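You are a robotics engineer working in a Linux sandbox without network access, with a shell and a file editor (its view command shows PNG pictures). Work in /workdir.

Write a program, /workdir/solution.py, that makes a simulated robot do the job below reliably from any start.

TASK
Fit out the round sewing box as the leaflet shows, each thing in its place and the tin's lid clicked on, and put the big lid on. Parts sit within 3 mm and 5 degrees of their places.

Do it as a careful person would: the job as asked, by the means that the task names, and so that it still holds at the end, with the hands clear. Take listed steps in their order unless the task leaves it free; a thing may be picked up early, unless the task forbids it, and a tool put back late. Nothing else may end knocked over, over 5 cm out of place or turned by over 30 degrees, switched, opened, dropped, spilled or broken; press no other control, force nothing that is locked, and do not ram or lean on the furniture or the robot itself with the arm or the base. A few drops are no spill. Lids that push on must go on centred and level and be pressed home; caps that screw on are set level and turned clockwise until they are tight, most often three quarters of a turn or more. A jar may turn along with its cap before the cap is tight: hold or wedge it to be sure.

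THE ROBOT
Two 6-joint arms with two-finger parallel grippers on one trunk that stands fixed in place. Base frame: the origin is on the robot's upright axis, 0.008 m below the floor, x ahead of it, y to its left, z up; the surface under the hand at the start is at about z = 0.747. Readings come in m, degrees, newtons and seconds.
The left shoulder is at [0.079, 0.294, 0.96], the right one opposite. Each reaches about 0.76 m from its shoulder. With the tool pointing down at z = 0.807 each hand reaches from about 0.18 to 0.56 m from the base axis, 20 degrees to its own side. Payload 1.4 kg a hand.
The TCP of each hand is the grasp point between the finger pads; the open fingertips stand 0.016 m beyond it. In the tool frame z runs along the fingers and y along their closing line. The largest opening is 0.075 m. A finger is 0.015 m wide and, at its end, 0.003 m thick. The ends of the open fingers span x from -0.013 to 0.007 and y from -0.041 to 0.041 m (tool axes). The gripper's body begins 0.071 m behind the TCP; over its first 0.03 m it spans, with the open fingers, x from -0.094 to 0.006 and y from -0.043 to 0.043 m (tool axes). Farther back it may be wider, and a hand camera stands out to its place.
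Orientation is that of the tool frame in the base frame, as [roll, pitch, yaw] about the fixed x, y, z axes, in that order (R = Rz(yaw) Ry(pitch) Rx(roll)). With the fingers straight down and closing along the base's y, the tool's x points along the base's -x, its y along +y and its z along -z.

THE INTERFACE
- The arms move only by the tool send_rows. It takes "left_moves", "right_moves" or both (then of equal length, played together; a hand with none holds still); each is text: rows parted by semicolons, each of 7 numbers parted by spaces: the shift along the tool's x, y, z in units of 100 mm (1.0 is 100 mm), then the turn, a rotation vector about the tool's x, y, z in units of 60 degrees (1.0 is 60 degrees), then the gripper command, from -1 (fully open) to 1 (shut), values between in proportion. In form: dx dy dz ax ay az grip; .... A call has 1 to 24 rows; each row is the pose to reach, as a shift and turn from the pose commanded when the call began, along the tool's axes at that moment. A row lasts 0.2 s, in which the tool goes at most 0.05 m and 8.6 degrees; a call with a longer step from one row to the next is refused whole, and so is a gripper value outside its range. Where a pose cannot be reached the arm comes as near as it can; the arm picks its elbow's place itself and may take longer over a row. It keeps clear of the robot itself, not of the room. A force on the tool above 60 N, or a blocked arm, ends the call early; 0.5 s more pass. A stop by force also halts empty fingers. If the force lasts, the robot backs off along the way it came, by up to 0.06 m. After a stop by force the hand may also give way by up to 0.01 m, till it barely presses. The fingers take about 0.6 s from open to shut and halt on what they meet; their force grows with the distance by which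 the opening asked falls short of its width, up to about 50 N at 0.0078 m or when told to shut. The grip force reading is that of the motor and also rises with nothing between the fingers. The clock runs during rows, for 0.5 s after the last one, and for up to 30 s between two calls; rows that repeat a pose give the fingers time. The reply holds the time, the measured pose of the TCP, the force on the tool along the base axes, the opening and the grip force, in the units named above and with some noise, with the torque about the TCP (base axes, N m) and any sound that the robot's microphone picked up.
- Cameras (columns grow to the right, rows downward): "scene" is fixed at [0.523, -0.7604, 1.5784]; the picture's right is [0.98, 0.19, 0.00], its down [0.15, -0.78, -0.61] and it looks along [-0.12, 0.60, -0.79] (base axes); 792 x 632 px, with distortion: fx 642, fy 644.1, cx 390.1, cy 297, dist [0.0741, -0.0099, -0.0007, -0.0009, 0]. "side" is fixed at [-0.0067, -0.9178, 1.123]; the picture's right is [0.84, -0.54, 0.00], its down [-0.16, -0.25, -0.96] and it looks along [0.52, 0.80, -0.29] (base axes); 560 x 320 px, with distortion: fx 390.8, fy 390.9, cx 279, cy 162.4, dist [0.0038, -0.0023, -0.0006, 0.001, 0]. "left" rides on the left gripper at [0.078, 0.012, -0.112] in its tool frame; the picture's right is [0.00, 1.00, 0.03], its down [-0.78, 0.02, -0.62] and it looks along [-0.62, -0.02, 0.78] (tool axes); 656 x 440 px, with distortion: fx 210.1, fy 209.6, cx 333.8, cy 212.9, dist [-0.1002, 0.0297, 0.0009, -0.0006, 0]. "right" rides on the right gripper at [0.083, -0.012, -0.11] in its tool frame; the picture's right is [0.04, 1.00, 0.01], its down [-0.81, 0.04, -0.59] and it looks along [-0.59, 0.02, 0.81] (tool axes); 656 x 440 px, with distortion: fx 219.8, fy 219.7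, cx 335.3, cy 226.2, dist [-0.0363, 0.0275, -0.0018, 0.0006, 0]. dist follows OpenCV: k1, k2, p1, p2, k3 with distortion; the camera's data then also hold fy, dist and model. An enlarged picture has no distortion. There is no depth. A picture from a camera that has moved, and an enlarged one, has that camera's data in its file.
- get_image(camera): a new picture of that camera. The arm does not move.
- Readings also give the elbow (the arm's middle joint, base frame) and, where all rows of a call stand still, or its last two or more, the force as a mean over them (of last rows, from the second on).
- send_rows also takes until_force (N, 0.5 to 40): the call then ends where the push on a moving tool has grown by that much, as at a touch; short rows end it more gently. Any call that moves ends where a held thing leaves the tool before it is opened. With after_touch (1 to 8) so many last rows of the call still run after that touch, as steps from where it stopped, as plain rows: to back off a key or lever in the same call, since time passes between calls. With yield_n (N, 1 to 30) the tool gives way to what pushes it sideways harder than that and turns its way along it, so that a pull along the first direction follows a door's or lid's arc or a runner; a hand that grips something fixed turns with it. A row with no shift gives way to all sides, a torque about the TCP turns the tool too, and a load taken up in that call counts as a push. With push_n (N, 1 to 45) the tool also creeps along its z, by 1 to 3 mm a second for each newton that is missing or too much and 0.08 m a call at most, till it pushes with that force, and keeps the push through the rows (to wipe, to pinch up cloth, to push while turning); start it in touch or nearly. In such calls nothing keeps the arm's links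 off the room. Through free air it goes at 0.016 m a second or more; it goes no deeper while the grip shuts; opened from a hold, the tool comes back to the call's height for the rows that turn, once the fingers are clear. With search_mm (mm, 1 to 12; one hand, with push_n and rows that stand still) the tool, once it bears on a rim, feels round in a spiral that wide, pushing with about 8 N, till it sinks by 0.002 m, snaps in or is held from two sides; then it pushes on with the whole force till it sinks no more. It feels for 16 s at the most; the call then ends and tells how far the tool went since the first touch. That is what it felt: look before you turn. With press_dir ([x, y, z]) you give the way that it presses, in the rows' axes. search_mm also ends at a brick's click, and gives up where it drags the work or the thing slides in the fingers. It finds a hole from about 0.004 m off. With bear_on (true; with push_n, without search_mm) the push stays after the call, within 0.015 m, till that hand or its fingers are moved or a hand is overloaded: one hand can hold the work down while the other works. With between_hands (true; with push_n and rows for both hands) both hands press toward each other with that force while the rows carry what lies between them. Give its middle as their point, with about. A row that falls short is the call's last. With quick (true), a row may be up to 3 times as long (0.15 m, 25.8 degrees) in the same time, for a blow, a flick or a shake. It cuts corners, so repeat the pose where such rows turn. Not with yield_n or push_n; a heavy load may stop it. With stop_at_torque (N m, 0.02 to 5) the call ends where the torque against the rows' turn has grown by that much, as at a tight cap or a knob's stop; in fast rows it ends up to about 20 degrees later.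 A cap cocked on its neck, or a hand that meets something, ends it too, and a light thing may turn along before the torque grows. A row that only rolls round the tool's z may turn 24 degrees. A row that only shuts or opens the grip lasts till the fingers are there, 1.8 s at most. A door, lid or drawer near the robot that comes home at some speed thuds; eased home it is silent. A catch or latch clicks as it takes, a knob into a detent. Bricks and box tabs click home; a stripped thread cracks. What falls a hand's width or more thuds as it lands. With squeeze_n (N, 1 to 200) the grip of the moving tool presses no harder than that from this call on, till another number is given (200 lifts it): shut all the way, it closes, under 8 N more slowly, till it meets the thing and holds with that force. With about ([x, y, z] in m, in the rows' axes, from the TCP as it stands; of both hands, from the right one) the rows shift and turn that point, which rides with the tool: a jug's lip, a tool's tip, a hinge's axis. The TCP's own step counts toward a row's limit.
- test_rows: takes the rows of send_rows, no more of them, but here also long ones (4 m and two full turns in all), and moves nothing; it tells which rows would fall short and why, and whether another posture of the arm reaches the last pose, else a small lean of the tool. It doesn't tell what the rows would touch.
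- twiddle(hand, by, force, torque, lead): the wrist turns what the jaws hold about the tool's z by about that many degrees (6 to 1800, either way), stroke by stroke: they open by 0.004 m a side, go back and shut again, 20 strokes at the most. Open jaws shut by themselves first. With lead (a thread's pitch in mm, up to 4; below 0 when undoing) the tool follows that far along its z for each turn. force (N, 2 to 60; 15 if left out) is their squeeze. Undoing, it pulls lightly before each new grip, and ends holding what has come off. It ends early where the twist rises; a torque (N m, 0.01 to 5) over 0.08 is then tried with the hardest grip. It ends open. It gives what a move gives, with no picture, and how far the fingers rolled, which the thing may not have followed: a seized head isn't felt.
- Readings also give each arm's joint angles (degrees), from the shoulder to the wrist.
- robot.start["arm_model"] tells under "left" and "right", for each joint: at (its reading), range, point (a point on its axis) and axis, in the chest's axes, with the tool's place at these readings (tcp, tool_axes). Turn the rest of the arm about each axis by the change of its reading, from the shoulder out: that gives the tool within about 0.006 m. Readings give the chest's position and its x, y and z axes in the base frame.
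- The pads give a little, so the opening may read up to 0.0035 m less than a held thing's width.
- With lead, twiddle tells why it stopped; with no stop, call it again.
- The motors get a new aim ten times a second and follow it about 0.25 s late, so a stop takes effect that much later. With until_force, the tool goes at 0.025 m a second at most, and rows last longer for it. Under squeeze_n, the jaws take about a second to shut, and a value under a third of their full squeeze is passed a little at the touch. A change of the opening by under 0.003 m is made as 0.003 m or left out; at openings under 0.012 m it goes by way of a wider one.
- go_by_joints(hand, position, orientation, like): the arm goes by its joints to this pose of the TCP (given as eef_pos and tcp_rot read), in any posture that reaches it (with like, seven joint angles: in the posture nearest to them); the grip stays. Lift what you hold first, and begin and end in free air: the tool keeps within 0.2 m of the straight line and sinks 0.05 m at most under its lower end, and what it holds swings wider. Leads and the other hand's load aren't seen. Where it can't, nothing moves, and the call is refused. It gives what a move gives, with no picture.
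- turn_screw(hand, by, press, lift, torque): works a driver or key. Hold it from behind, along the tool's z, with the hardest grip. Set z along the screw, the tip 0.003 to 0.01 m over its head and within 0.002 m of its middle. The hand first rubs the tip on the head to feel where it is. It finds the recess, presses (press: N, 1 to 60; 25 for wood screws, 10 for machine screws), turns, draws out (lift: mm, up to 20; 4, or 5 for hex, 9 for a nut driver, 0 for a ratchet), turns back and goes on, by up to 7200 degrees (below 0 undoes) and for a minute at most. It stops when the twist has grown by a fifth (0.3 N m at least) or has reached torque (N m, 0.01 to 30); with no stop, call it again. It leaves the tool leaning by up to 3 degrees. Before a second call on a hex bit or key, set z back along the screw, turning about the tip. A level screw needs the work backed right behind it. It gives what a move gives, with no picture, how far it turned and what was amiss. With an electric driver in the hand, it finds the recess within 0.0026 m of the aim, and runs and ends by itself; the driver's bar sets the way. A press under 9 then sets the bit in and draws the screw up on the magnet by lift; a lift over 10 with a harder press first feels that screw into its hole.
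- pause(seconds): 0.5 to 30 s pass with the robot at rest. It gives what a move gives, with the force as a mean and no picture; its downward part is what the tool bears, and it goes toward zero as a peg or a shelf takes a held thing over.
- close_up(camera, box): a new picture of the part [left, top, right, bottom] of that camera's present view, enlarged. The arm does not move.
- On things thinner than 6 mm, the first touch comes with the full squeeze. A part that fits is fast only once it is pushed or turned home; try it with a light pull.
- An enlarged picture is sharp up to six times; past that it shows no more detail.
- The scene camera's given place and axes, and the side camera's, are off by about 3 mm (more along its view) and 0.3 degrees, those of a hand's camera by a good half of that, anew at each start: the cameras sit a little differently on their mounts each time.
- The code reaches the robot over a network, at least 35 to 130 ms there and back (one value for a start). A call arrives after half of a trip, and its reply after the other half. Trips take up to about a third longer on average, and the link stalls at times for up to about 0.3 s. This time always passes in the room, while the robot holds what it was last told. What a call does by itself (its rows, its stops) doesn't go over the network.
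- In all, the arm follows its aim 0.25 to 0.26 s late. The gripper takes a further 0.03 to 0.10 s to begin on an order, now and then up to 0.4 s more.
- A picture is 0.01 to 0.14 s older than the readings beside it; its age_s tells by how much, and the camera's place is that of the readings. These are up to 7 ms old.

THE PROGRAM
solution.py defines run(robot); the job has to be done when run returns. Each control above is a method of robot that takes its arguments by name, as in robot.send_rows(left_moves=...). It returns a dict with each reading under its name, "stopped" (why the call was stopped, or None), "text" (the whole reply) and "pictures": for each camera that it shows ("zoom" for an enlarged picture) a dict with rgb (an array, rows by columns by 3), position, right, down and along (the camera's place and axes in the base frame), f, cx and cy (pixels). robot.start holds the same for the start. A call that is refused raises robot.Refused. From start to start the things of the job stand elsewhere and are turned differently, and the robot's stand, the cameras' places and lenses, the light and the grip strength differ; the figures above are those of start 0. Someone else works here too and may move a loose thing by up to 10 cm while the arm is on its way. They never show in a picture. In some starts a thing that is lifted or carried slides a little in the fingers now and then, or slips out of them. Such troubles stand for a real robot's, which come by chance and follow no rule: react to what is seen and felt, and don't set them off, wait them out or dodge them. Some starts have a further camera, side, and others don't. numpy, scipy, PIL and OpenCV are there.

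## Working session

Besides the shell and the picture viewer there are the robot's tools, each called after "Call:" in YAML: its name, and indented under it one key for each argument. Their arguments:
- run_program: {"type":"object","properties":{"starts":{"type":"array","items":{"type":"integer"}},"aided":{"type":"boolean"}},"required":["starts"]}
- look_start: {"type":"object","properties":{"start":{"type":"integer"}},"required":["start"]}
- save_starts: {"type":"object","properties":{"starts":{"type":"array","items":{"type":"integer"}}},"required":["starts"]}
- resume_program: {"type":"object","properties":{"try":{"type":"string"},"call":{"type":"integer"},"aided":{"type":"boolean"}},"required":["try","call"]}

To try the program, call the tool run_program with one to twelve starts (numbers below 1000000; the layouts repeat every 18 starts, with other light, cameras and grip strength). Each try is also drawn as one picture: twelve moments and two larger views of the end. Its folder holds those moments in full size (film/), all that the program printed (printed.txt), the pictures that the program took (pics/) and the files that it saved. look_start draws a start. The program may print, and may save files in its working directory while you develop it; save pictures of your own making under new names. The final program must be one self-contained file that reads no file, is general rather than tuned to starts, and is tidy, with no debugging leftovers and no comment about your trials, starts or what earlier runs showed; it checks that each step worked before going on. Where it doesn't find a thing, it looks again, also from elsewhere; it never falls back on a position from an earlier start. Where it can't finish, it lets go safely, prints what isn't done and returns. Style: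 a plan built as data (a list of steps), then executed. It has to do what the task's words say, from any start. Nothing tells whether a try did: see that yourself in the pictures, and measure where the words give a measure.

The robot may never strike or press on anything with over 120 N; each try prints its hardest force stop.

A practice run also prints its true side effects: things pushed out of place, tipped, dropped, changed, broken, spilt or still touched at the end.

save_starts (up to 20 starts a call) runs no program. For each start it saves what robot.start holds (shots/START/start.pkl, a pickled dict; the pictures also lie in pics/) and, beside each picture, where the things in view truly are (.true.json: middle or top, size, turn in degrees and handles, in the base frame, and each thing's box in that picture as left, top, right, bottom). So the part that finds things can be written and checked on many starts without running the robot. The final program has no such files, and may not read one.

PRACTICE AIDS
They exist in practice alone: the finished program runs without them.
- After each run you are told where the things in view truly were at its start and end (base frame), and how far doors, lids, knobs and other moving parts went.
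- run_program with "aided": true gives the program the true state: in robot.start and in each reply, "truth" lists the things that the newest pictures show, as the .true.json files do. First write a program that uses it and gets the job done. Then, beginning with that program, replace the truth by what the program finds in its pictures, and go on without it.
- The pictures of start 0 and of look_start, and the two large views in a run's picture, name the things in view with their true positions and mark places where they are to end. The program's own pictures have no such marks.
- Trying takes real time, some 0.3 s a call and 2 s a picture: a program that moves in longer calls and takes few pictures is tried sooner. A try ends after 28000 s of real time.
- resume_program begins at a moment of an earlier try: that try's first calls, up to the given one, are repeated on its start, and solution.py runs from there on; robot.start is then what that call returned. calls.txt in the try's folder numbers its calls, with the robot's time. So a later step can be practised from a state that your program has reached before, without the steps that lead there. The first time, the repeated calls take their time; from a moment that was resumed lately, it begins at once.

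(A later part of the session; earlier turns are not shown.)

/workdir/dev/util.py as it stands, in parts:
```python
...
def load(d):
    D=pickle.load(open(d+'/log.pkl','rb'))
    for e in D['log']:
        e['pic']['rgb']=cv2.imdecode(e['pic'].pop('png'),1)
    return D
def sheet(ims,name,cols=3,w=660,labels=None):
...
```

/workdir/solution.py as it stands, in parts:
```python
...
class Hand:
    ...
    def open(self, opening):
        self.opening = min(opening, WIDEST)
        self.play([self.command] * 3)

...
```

Call:
run_program:
  starts: [2017,2018,2019,2020,2021,2022,2023,2024,2025]

```text
start 2017: the program ran to its end; ended at 753 s after 734 calls; force stops 0; side effects: none; picture: runs/027_start2017/film.png
truly, at the start (base frame, m): cream divider middle [0.482, 0.169, 0.777], turned -2.0 degrees; teal divider middle [0.484, 0.214, 0.777], turned -2.0 degrees; red cotton reel middle [0.415, 0.049, 0.777], turned -69.0 degrees; orange cotton reel middle [0.357, 0.107, 0.777], turned -58.0 degrees; yellow cotton reel middle [0.464, 0.101, 0.777], turned 125.0 degrees; green cotton reel middle [0.409, 0.116, 0.777], turned 153.0 degrees; blue cotton reel middle [0.367, -0.028, 0.777], turned -110.0 degrees; purple cotton reel middle [0.597, -0.154, 0.777], turned -132.0 degrees; thimble middle [0.465, -0.012, 0.77], turned -16.0 degrees; thimble middle [0.341, 0.02, 0.77], turned -29.0 degrees; pincushion middle [0.532, 0.119, 0.777], turned -77.0 degrees; button tin middle [0.534, -0.016, 0.773], turned 44.0 degrees; sewing box lid middle [0.338, -0.466, 0.779], turned 169.0 degrees; button tin lid middle [0.586, -0.051, 0.764], turned 56.0 degrees; round sewing box middle [0.444, -0.175, 0.785], turned -92.0 degrees; sewing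 project board middle [0.469, -0.176, 0.759], turned -92.0 degrees
truly, at the end (base frame, m): cream divider middle [0.445, -0.176, 0.783], turned -92.0 degrees; teal divider middle [0.445, -0.176, 0.783], turned -3.0 degrees; red cotton reel middle [0.47, -0.109, 0.783], turned -112.0 degrees; orange cotton reel middle [0.497, -0.127, 0.783], turned -130.0 degrees; yellow cotton reel middle [0.514, -0.156, 0.783], turned 172.0 degrees; green cotton reel middle [0.511, -0.201, 0.783], turned -180.0 degrees; blue cotton reel middle [0.492, -0.228, 0.783], turned -113.0 degrees; purple cotton reel middle [0.464, -0.245, 0.783], turned -175.0 degrees; thimble middle [0.431, -0.099, 0.776], turned -55.0 degrees; pincushion middle [0.409, -0.135, 0.783], turned -140.0 degrees; button tin middle [0.401, -0.216, 0.779], turned -19.0 degrees; sewing box lid middle [0.445, -0.175, 0.819], turned -144.0 degrees; button tin lid middle [0.401, -0.216, 0.79], turned 53.0 degrees
red reel onto its peg: no longer where it was: red reel
The box is fitted out and closed.

start 2018: the program ran to its end; ended at 676 s after 680 calls; force stops 0; side effects: none; picture: runs/027_start2018/film.png
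truly, at the start (base frame, m): cream divider middle [0.443, 0.279, 0.767], turned -162.0 degrees; teal divider middle [0.452, 0.328, 0.767], turned -174.0 degrees; red cotton reel middle [0.482, 0.222, 0.767], turned -124.0 degrees; orange cotton reel middle [0.492, 0.113, 0.767], turned -86.0 degrees; yellow cotton reel middle [0.362, 0.052, 0.767], turned 148.0 degrees; purple cotton reel middle [0.365, 0.207, 0.767], turned 1.0 degrees; blue cotton reel middle [0.403, 0.188, 0.767], turned -90.0 degrees; green cotton reel middle [0.343, 0.118, 0.767], turned 21.0 degrees; thimble middle [0.442, 0.09, 0.76], turned -171.0 degrees; thimble middle [0.598, -0.073, 0.76], turned -84.0 degrees; pincushion middle [0.569, 0.249, 0.767], turned 7.0 degrees; button tin middle [0.58, 0.127, 0.763], turned 177.0 degrees; sewing box lid middle [0.544, -0.341, 0.769], turned -84.0 degrees; button tin lid middle [0.612, 0.046, 0.755], turned 168.0 degrees; round sewing box middle [0.466, -0.063, 0.775], turned -84.0 degrees; sewing project board middle [0.49, -0.06, 0.749], turned -84.0 degrees
truly, at the end (base frame, m): cream divider middle [0.465, -0.063, 0.773], turned 96.0 degrees; teal divider middle [0.466, -0.063, 0.773], turned -174.0 degrees; red cotton reel middle [0.482, 0.006, 0.773], turned -108.0 degrees; orange cotton reel middle [0.511, -0.009, 0.773], turned -91.0 degrees; yellow cotton reel middle [0.531, -0.035, 0.773], turned 123.0 degrees; purple cotton reel middle [0.536, -0.078, 0.773], turned 17.0 degrees; blue cotton reel middle [0.521, -0.108, 0.773], turned -105.0 degrees; green cotton reel middle [0.495, -0.128, 0.773], turned -33.0 degrees; thimble middle [0.441, 0.012, 0.766], turned -166.0 degrees; pincushion middle [0.424, -0.029, 0.773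], turned -36.0 degrees; button tin middle [0.428, -0.11, 0.769], turned 133.0 degrees; sewing box lid middle [0.465, -0.063, 0.809], turned -49.0 degrees; button tin lid middle [0.428, -0.11, 0.781], turned 163.0 degrees
The box is fitted out and closed.

start 2019: the program ran to its end; ended at 731 s after 713 calls; force stops 0; side effects: none; picture: runs/027_start2019/film.png
truly, at the start (base frame, m): cream divider middle [0.565, 0.197, 0.773], turned 174.0 degrees; teal divider middle [0.561, 0.171, 0.773], turned 174.0 degrees; red cotton reel middle [0.493, 0.075, 0.773], turned -131.0 degrees; orange cotton reel middle [0.55, 0.118, 0.773], turned -93.0 degrees; yellow cotton reel middle [0.453, -0.024, 0.773], turned -94.0 degrees; purple cotton reel middle [0.494, 0.129, 0.773], turned 159.0 degrees; blue cotton reel middle [0.416, 0.118, 0.773], turned 95.0 degrees; green cotton reel middle [0.553, 0.022, 0.773], turned -83.0 degrees; thimble middle [0.413, 0.04, 0.766], turned 150.0 degrees; thimble middle [0.505, -0.03, 0.766], turned -48.0 degrees; pincushion middle [0.606, 0.111, 0.773], turned -42.0 degrees; button tin middle [0.661, 0.054, 0.769], turned -178.0 degrees; sewing box lid middle [0.412, -0.446, 0.775], turned 82.0 degrees; button tin lid middle [0.655, -0.052, 0.76], turned -20.0 degrees; round sewing box middle [0.5, -0.169, 0.781], turned -96.0 degrees; sewing project board middle [0.525, -0.172, 0.755], turned -96.0 degrees
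truly, at the end (base frame, m): cream divider middle [0.502, -0.169, 0.779], turned -96.0 degrees; teal divider middle [0.502, -0.168, 0.779], turned 174.0 degrees; red cotton reel middle [0.53, -0.104, 0.779], turned -176.0 degrees; orange cotton reel middle [0.557, -0.124, 0.779], turned -179.0 degrees; yellow cotton reel middle [0.571, -0.153, 0.779], turned -29.0 degrees; purple cotton reel middle [0.566, -0.196, 0.779], turned -177.0 degrees; blue cotton reel middle [0.547, -0.224, 0.779], turned 80.0 degrees; green cotton reel middle [0.516, -0.238, 0.779], turned -119.0 degrees; thimble middle [0.491, -0.091, 0.772], turned 123.0 degrees; pincushion middle [0.467, -0.128, 0.779], turned -79.0 degrees; button tin middle [0.455, -0.207, 0.775], turned 126.0 degrees; sewing box lid middle [0.501, -0.167, 0.815], turned 116.0 degrees; button tin lid middle [0.455, -0.207, 0.786], turned -65.0 degrees
thimble 1 onto its stub: the thimble isn't where it was
The box is fitted out and closed.

start 2020: the program ran to its end; ended at 685 s after 747 calls; force stops 0; side effects: none; picture: runs/027_start2020/film.png
truly, at the start (base frame, m): cream divider middle [0.442, 0.24, 0.77], turned 5.0 degrees; teal divider middle [0.438, 0.284, 0.771], turned 5.0 degrees; red cotton reel middle [0.444, 0.189, 0.77], turned 130.0 degrees; orange cotton reel middle [0.467, 0.03, 0.77], turned 62.0 degrees; yellow cotton reel middle [0.332, 0.153, 0.77], turned -94.0 degrees; green cotton reel middle [0.383, 0.143, 0.77], turned -174.0 degrees; blue cotton reel middle [0.474, 0.126, 0.77], turned 79.0 degrees; purple cotton reel middle [0.402, 0.038, 0.77], turned -35.0 degrees; thimble middle [0.493, 0.054, 0.763], turned 44.0 degrees; thimble middle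 [0.593, -0.186, 0.763], turned -133.0 degrees; pincushion middle [0.524, 0.192, 0.77], turned -180.0 degrees; button tin middle [0.525, 0.103, 0.766], turned 88.0 degrees; sewing box lid middle [0.415, -0.386, 0.772], turned 140.0 degrees; button tin lid middle [0.571, 0.023, 0.758], turned -47.0 degrees; round sewing box middle [0.449, -0.106, 0.778], turned -85.0 degrees; sewing project board middle [0.474, -0.104, 0.752], turned -85.0 degrees
truly, at the end (base frame, m): cream divider middle [0.449, -0.106, 0.776], turned -85.0 degrees; teal divider middle [0.449, -0.107, 0.776], turned 5.0 degrees; red cotton reel middle [0.465, -0.038, 0.776], turned 155.0 degrees; orange cotton reel middle [0.495, -0.051, 0.776], turned 118.0 degrees; yellow cotton reel middle [0.514, -0.079, 0.776], turned -58.0 degrees; green cotton reel middle [0.518, -0.121, 0.776], turned -138.0 degrees; blue cotton reel middle [0.504, -0.151, 0.776], turned 65.0 degrees; purple cotton reel middle [0.477, -0.171, 0.776], turned -50.0 degrees; thimble middle [0.37, -0.093, 0.769], turned -48.0 degrees; pincushion middle [0.407, -0.071, 0.776], turned 176.0 degrees; button tin middle [0.411, -0.153, 0.772], turned 44.0 degrees; sewing box lid middle [0.45, -0.107, 0.812], turned 176.0 degrees; button tin lid middle [0.411, -0.153, 0.784], turned -71.0 degrees
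The box is fitted out and closed.

start 2021: the program ran to its end; ended at 699 s after 656 calls; force stops 0; side effects: none; picture: runs/027_start2021/film.png
truly, at the start (base frame, m): cream divider middle [0.415, 0.237, 0.775], turned 174.0 degrees; teal divider middle [0.41, 0.193, 0.775], turned 174.0 degrees; red cotton reel middle [0.336, 0.132, 0.775], turned -53.0 degrees; orange cotton reel middle [0.358, 0.055, 0.775], turned -132.0 degrees; yellow cotton reel middle [0.316, 0.005, 0.775], turned 40.0 degrees; purple cotton reel middle [0.388, 0.013, 0.775], turned 19.0 degrees; blue cotton reel middle [0.4, 0.153, 0.775], turned 126.0 degrees; green cotton reel middle [0.291, 0.145, 0.775], turned 55.0 degrees; thimble middle [0.293, 0.09, 0.768], turned 146.0 degrees; thimble middle [0.408, 0.046, 0.768], turned 84.0 degrees; pincushion middle [0.477, 0.123, 0.775], turned 35.0 degrees; button tin middle [0.482, 0.049, 0.771], turned -44.0 degrees; sewing box lid middle [0.241, -0.421, 0.777], turned 152.0 degrees; button tin lid middle [0.497, -0.074, 0.762], turned -164.0 degrees; round sewing box middle [0.35, -0.148, 0.783], turned -96.0 degrees; sewing project board middle [0.375, -0.151, 0.757], turned -96.0 degrees
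truly, at the end (base frame, m): cream divider middle [0.351, -0.148, 0.781], turned 84.0 degrees; teal divider middle [0.351, -0.148, 0.781], turned 174.0 degrees; red cotton reel middle [0.38, -0.083, 0.781], turned -29.0 degrees; orange cotton reel middle [0.406, -0.104, 0.781], turned -128.0 degrees; yellow cotton reel middle [0.42, -0.134, 0.781], turned 64.0 degrees; purple cotton reel middle [0.416, -0.176, 0.781], turned 53.0 degrees; blue cotton reel middle [0.396, -0.203, 0.781], turned 99.0 degrees; green cotton reel middle [0.366, -0.218, 0.781], turned -11.0 degrees; thimble middle [0.275, -0.122, 0.774], turned 90.0 degrees; thimble middle [0.34, -0.07, 0.774], turned 49.0 degrees; pincushion middle [0.317, -0.106, 0.781], turned -1.0 degrees; button tin middle [0.305, -0.187, 0.777], turned -80.0 degrees; sewing box lid middle [0.35, -0.148, 0.817], turned -144.0 degrees; button tin lid middle [0.305, -0.187, 0.788], turned -168.0 degrees
The box is fitted out and closed.

start 2022: the program ran to its end; ended at 692 s after 683 calls; force stops 0; side effects: none; picture: runs/027_start2022/film.png
truly, at the start (base frame, m): cream divider middle [0.495, 0.333, 0.775], turned 2.0 degrees; teal divider middle [0.491, 0.394, 0.775], turned 1.0 degrees; red cotton reel middle [0.388, 0.293, 0.775], turned -147.0 degrees; orange cotton reel middle [0.404, 0.181, 0.775], turned -61.0 degrees; yellow cotton reel middle [0.526, 0.304, 0.775], turned -43.0 degrees; purple cotton reel middle [0.423, 0.265, 0.775], turned 170.0 degrees; blue cotton reel middle [0.445, 0.228, 0.775], turned -139.0 degrees; green cotton reel middle [0.494, 0.186, 0.775], turned -98.0 degrees; thimble middle [0.366, 0.194, 0.768], turned -91.0 degrees; thimble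 middle [0.544, 0.145, 0.768], turned -23.0 degrees; pincushion middle [0.591, 0.283, 0.775], turned -122.0 degrees; button tin middle [0.583, 0.213, 0.771], turned -170.0 degrees; sewing box lid middle [0.55, -0.28, 0.777], turned -174.0 degrees; button tin lid middle [0.633, 0.117, 0.762], turned -164.0 degrees; round sewing box middle [0.481, -0.012, 0.783], turned -88.0 degrees; sewing project board middle [0.506, -0.012, 0.757], turned -88.0 degrees
truly, at the end (base frame, m): cream divider middle [0.484, -0.013, 0.781], turned -88.0 degrees; teal divider middle [0.484, -0.013, 0.781], turned 2.0 degrees; red cotton reel middle [0.503, 0.056, 0.781], turned -135.0 degrees; orange cotton reel middle [0.531, 0.039, 0.781], turned -69.0 degrees; yellow cotton reel middle [0.55, 0.011, 0.781], turned -110.0 degrees; purple cotton reel middle [0.551, -0.032, 0.781], turned 111.0 degrees; blue cotton reel middle [0.536, -0.062, 0.781], turned -167.0 degrees; green cotton reel middle [0.507, -0.08, 0.781], turned -86.0 degrees; thimble middle [0.463, 0.064, 0.774], turned -114.0 degrees; thimble middle [0.406, 0.003, 0.774], turned -110.0 degrees; pincushion middle [0.445, 0.024, 0.781], turned -141.0 degrees; button tin middle [0.443, -0.057, 0.777], turned 152.0 degrees; sewing box lid middle [0.483, -0.013, 0.817], turned -143.0 degrees; button tin lid middle [0.443, -0.057, 0.788], turned 177.0 degrees
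The box is fitted out and closed.

start 2023: the program ran to its end; ended at 696 s after 709 calls; force stops 0; side effects: none; picture: runs/027_start2023/film.png
truly, at the start (base frame, m): cream divider middle [0.505, 0.348, 0.761], turned 2.0 degrees; teal divider middle [0.504, 0.393, 0.761], turned 2.0 degrees; red cotton reel middle [0.527, 0.278, 0.761], turned -114.0 degrees; orange cotton reel middle [0.429, 0.287, 0.761], turned -46.0 degrees; yellow cotton reel middle [0.474, 0.317, 0.761], turned -15.0 degrees; green cotton reel middle [0.647, 0.045, 0.761], turned 104.0 degrees; blue cotton reel middle [0.51, 0.148, 0.761], turned 15.0 degrees; purple cotton reel middle [0.421, 0.205, 0.761], turned -46.0 degrees; thimble middle [0.558, 0.187, 0.754], turned -144.0 degrees; thimble middle [0.366, 0.233, 0.754], turned -154.0 degrees; pincushion middle [0.587, 0.298, 0.761], turned -39.0 degrees; button tin middle [0.592, 0.224, 0.757], turned -134.0 degrees; sewing box lid middle [0.521, -0.26, 0.763], turned 23.0 degrees; button tin lid middle [0.627, 0.109, 0.748], turned 156.0 degrees; round sewing box middle [0.49, 0.002, 0.769], turned -88.0 degrees; sewing project board middle [0.515, 0.003, 0.743], turned -88.0 degrees
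truly, at the end (base frame, m): cream divider middle [0.489, 0.002, 0.767], turned -88.0 degrees; teal divider middle [0.489, 0.002, 0.767], turned 2.0 degrees; red cotton reel middle [0.509, 0.07, 0.767], turned -112.0 degrees; orange cotton reel middle [0.538, 0.054, 0.767], turned -73.0 degrees; yellow cotton reel middle [0.557, 0.026, 0.767], turned -83.0 degrees; green cotton reel middle [0.558, -0.018, 0.767], turned 66.0 degrees; blue cotton reel middle [0.542, -0.047, 0.767], turned 48.0 degrees; purple cotton reel middle [0.515, -0.065, 0.767], turned -104.0 degrees; thimble middle [0.412, 0.018, 0.76], turned 118.0 degrees; thimble middle [0.469, 0.078, 0.76], turned 178.0 degrees; pincushion middle [0.45, 0.039, 0.767], turned -86.0 degrees; button tin middle [0.449, -0.043, 0.763], turned -172.0 degrees; sewing box lid middle [0.49, 0.001, 0.803], turned 55.0 degrees; button tin lid middle [0.449, -0.043, 0.774], turned 158.0 degrees
The box is fitted out and closed.

start 2024: the program ran to its end; ended at 780 s after 774 calls; force stops 0; side effects: none; picture: runs/027_start2024/film.png
truly, at the start (base frame, m): cream divider middle [0.533, 0.128, 0.763], turned 174.0 degrees; teal divider middle [0.538, 0.173, 0.763], turned 174.0 degrees; red cotton reel middle [0.499, 0.011, 0.763], turned 179.0 degrees; orange cotton reel middle [0.499, 0.068, 0.763], turned 142.0 degrees; yellow cotton reel middle [0.56, 0.063, 0.763], turned 75.0 degrees; purple cotton reel middle [0.592, -0.021, 0.763], turned -62.0 degrees; blue cotton reel middle [0.411, -0.012, 0.763], turned -155.0 degrees; green cotton reel middle [0.409, 0.095, 0.763], turned 157.0 degrees; thimble middle [0.614, -0.203, 0.756], turned 111.0 degrees; thimble middle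 [0.444, -0.052, 0.756], turned 103.0 degrees; pincushion middle [0.61, 0.049, 0.763], turned -156.0 degrees; button tin middle [0.654, -0.042, 0.759], turned 0.0 degrees; sewing box lid middle [0.381, -0.466, 0.765], turned -25.0 degrees; button tin lid middle [0.631, -0.144, 0.75], turned -172.0 degrees; round sewing box middle [0.471, -0.212, 0.771], turned -96.0 degrees; sewing project board middle [0.496, -0.215, 0.745], turned -96.0 degrees
truly, at the end (base frame, m): cream divider middle [0.472, -0.212, 0.769], turned -96.0 degrees; teal divider middle [0.472, -0.211, 0.769], turned 174.0 degrees; red cotton reel middle [0.501, -0.147, 0.769], turned 140.0 degrees; orange cotton reel middle [0.527, -0.168, 0.769], turned 77.0 degrees; yellow cotton reel middle [0.542, -0.197, 0.769], turned -21.0 degrees; purple cotton reel middle [0.537, -0.24, 0.769], turned -10.0 degrees; blue cotton reel middle [0.516, -0.267, 0.769], turned -162.0 degrees; green cotton reel middle [0.487, -0.281, 0.769], turned 100.0 degrees; pincushion middle [0.439, -0.17, 0.769], turned 178.0 degrees; button tin middle [0.424, -0.249, 0.765], turned -20.0 degrees; sewing box lid middle [0.472, -0.211, 0.805], turned 18.0 degrees; button tin lid middle [0.424, -0.249, 0.776], turned -168.0 degrees
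tin into its ring: the tin slipped out of the fingers
The box is fitted out and closed.

start 2025: the program ran to its end; ended at 779 s after 772 calls; force stops 0; side effects: none; picture: runs/027_start2025/film.png
truly, at the start (base frame, m): cream divider middle [0.539, 0.384, 0.773], turned 179.0 degrees; teal divider middle [0.539, 0.339, 0.773], turned 179.0 degrees; red cotton reel middle [0.513, 0.224, 0.773], turned 130.0 degrees; orange cotton reel middle [0.402, 0.259, 0.773], turned 156.0 degrees; yellow cotton reel middle [0.563, 0.228, 0.773], turned -157.0 degrees; purple cotton reel middle [0.536, 0.291, 0.773], turned -160.0 degrees; blue cotton reel middle [0.412, 0.158, 0.773], turned -2.0 degrees; green cotton reel middle [0.473, 0.3, 0.773], turned 115.0 degrees; thimble middle [0.412, 0.213, 0.766], turned -80.0 degrees; thimble middle [0.485, 0.141, 0.766], turned -155.0 degrees; pincushion middle [0.6, 0.278, 0.773], turned 108.0 degrees; button tin middle [0.626, 0.19, 0.769], turned -149.0 degrees; sewing box lid middle [0.459, -0.292, 0.775], turned -78.0 degrees; button tin lid middle [0.634, 0.1, 0.76], turned 121.0 degrees; round sewing box middle [0.509, -0.005, 0.781], turned -91.0 degrees; sewing project board middle [0.534, -0.006, 0.755], turned -91.0 degrees
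truly, at the end (base frame, m): cream divider middle [0.51, -0.006, 0.779], turned 89.0 degrees; teal divider middle [0.511, -0.006, 0.779], turned 179.0 degrees; red cotton reel middle [0.533, 0.061, 0.779], turned 140.0 degrees; orange cotton reel middle [0.561, 0.043, 0.779], turned 137.0 degrees; yellow cotton reel middle [0.578, 0.015, 0.779], turned 154.0 degrees; purple cotton reel middle [0.578, -0.028, 0.779], turned 119.0 degrees; blue cotton reel middle [0.56, -0.056, 0.779], turned -23.0 degrees; green cotton reel middle [0.532, -0.073, 0.779], turned 106.0 degrees; thimble middle [0.434, 0.014, 0.772], turned 104.0 degrees; pincushion middle [0.472, 0.033, 0.779], turned 68.0 degrees; button tin middle [0.468, -0.049, 0.775], turned 146.0 degrees; sewing box lid middle [0.51, -0.005, 0.815], turned -49.0 degrees; button tin lid middle [0.468, -0.049, 0.786], turned 140.0 degrees
tin into its ring: the tin slipped out of the fingers
The box is fitted out and closed.
```

```bash
cd /workdir; cmp solution.py dev/final_v2.py && echo same
cat > dev/open_box.py <<'E'
import glob,cv2,json,sys,numpy as np
from util import sheet
ims=[];lab=[]
for d in sorted(glob.glob('/workdir/runs/%03d_*'%int(sys.argv[1]))):
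    fs=sorted(glob.glob(d+'/pics/*zoom.png'),key=lambda f:int(f.split('/')[-1].split('_')[0]))
    sc=[f for f in fs[-60:] if json.load(open(f[:-3]+'json'))['position'][2]>1.3]
    def gold(f):
        h=cv2.cvtColor(cv2.imread(f),cv2.COLOR_BGR2HSV);return (((h[...,0]>75)&(h[...,0]<92)&(h[...,1]>110)&(h[...,2]>25)).mean())
    f=sc[-int(sys.argv[2])] if len(sys.argv)>2 else None
    if f is None:
        g=[gold(f) for f in sc];k=max(i for i in range(len(sc)) if g[i]>0.6*np.percentile(g,75));f=sc[k]
    ims.append((255*(cv2.imread(f)[:,:,::-1]/255.)**0.75).astype(np.uint8));lab.append(d[-4:]+' '+f.split('/')[-1])
sheet(ims,'a',3,620,lab)
E
./py open_box.py 27
```

```text
same
```

View /workdir/v/a.png

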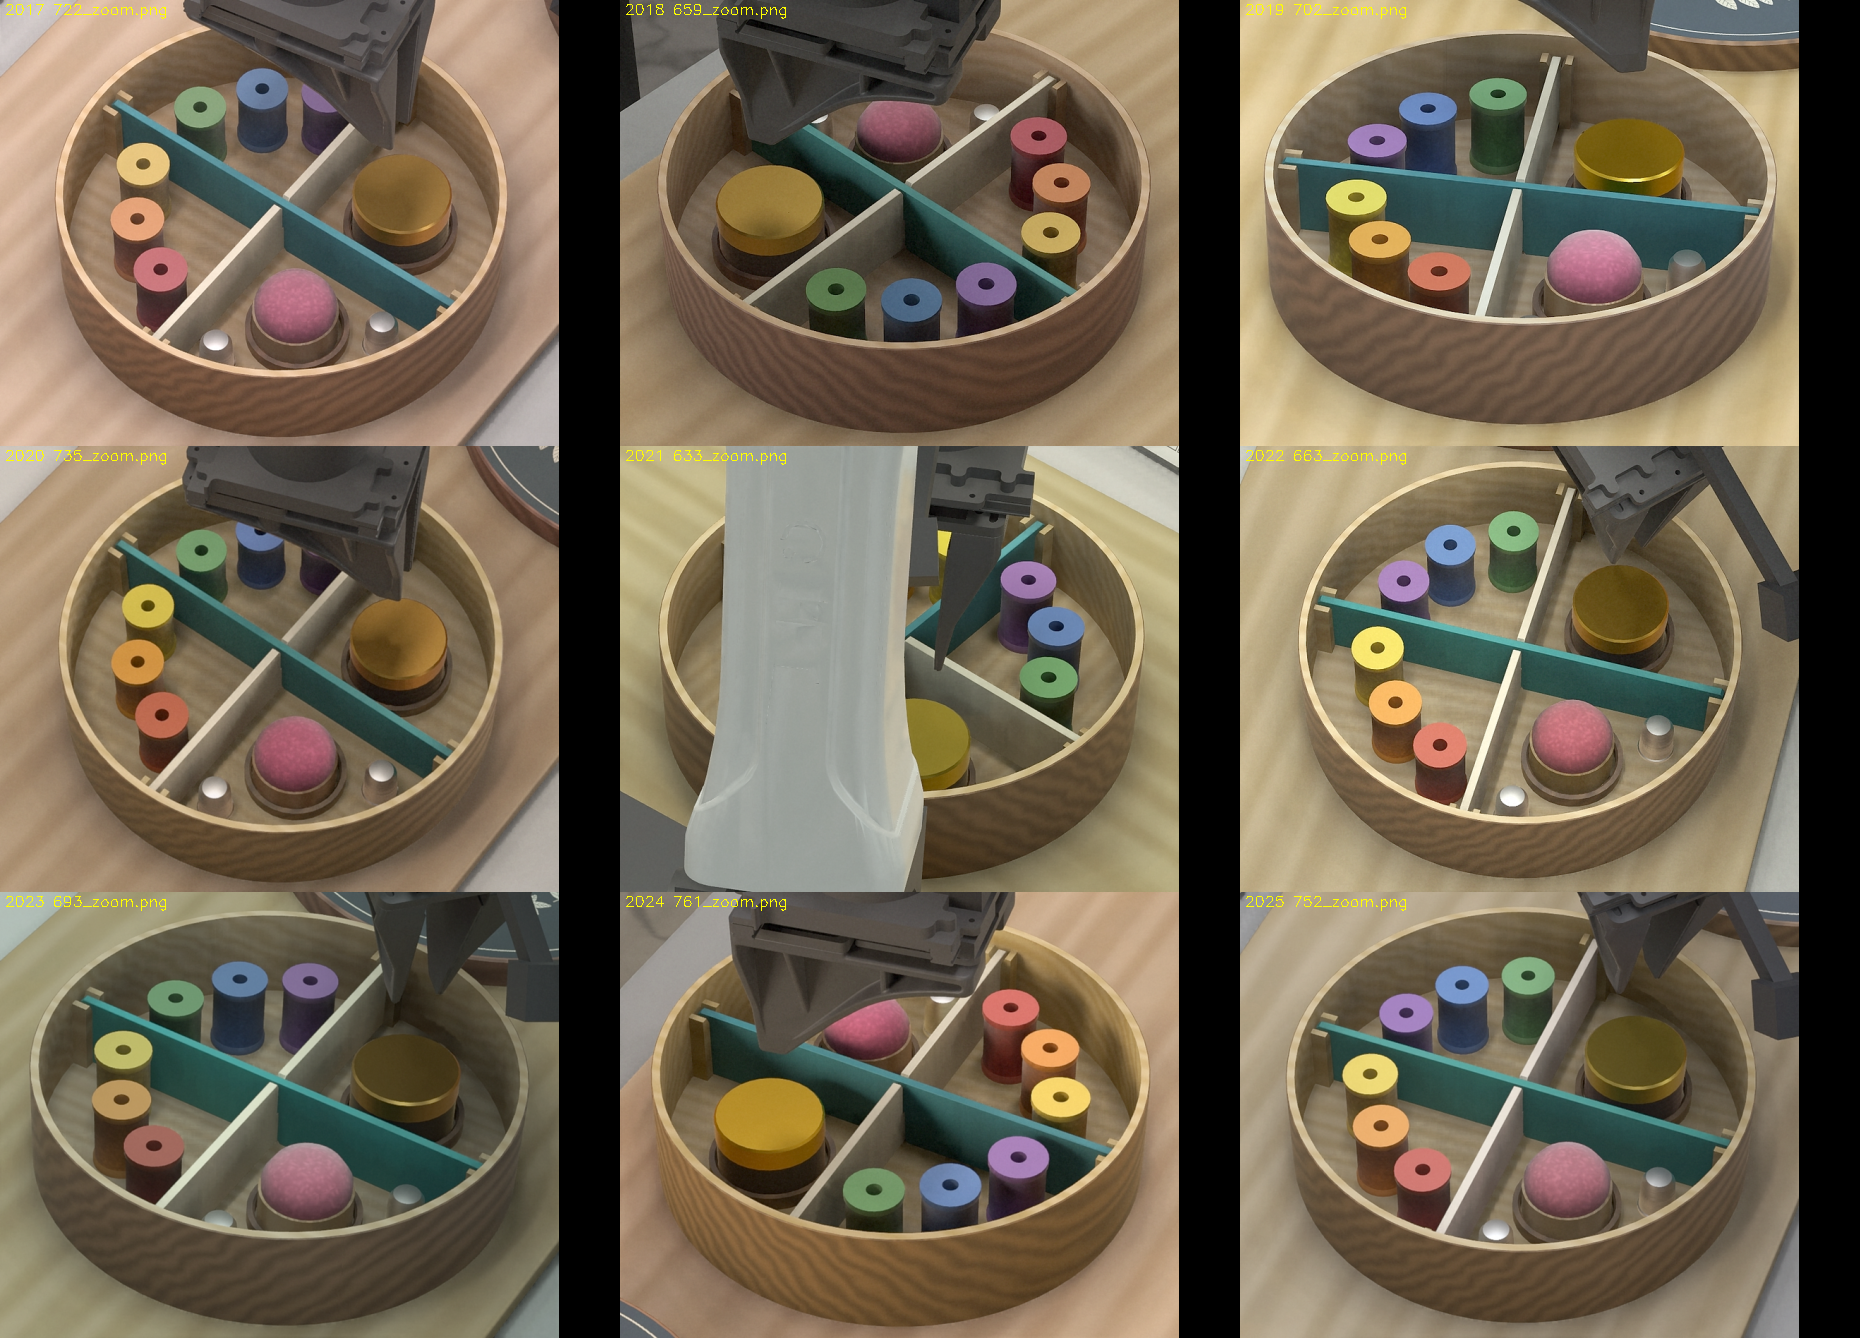

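```bash
cd /workdir; ./py - <<'E'
import glob,cv2,numpy as np
from util import sheet
fs=sorted(glob.glob('/workdir/runs/027_start2024/pics/*.png'),key=lambda f:int(f.split('/')[-1].split('_')[0]))
sel=[f for f in fs if 'zoom' not in f and 700<int(f.split('/')[-1].split('_')[0])<790][-6:-2]
sheet([cv2.imread(f)[:,:,::-1] for f in sel],'a',2,656,[f.split('/')[-1] for f in sel])
E
```

```text
(no output)
```

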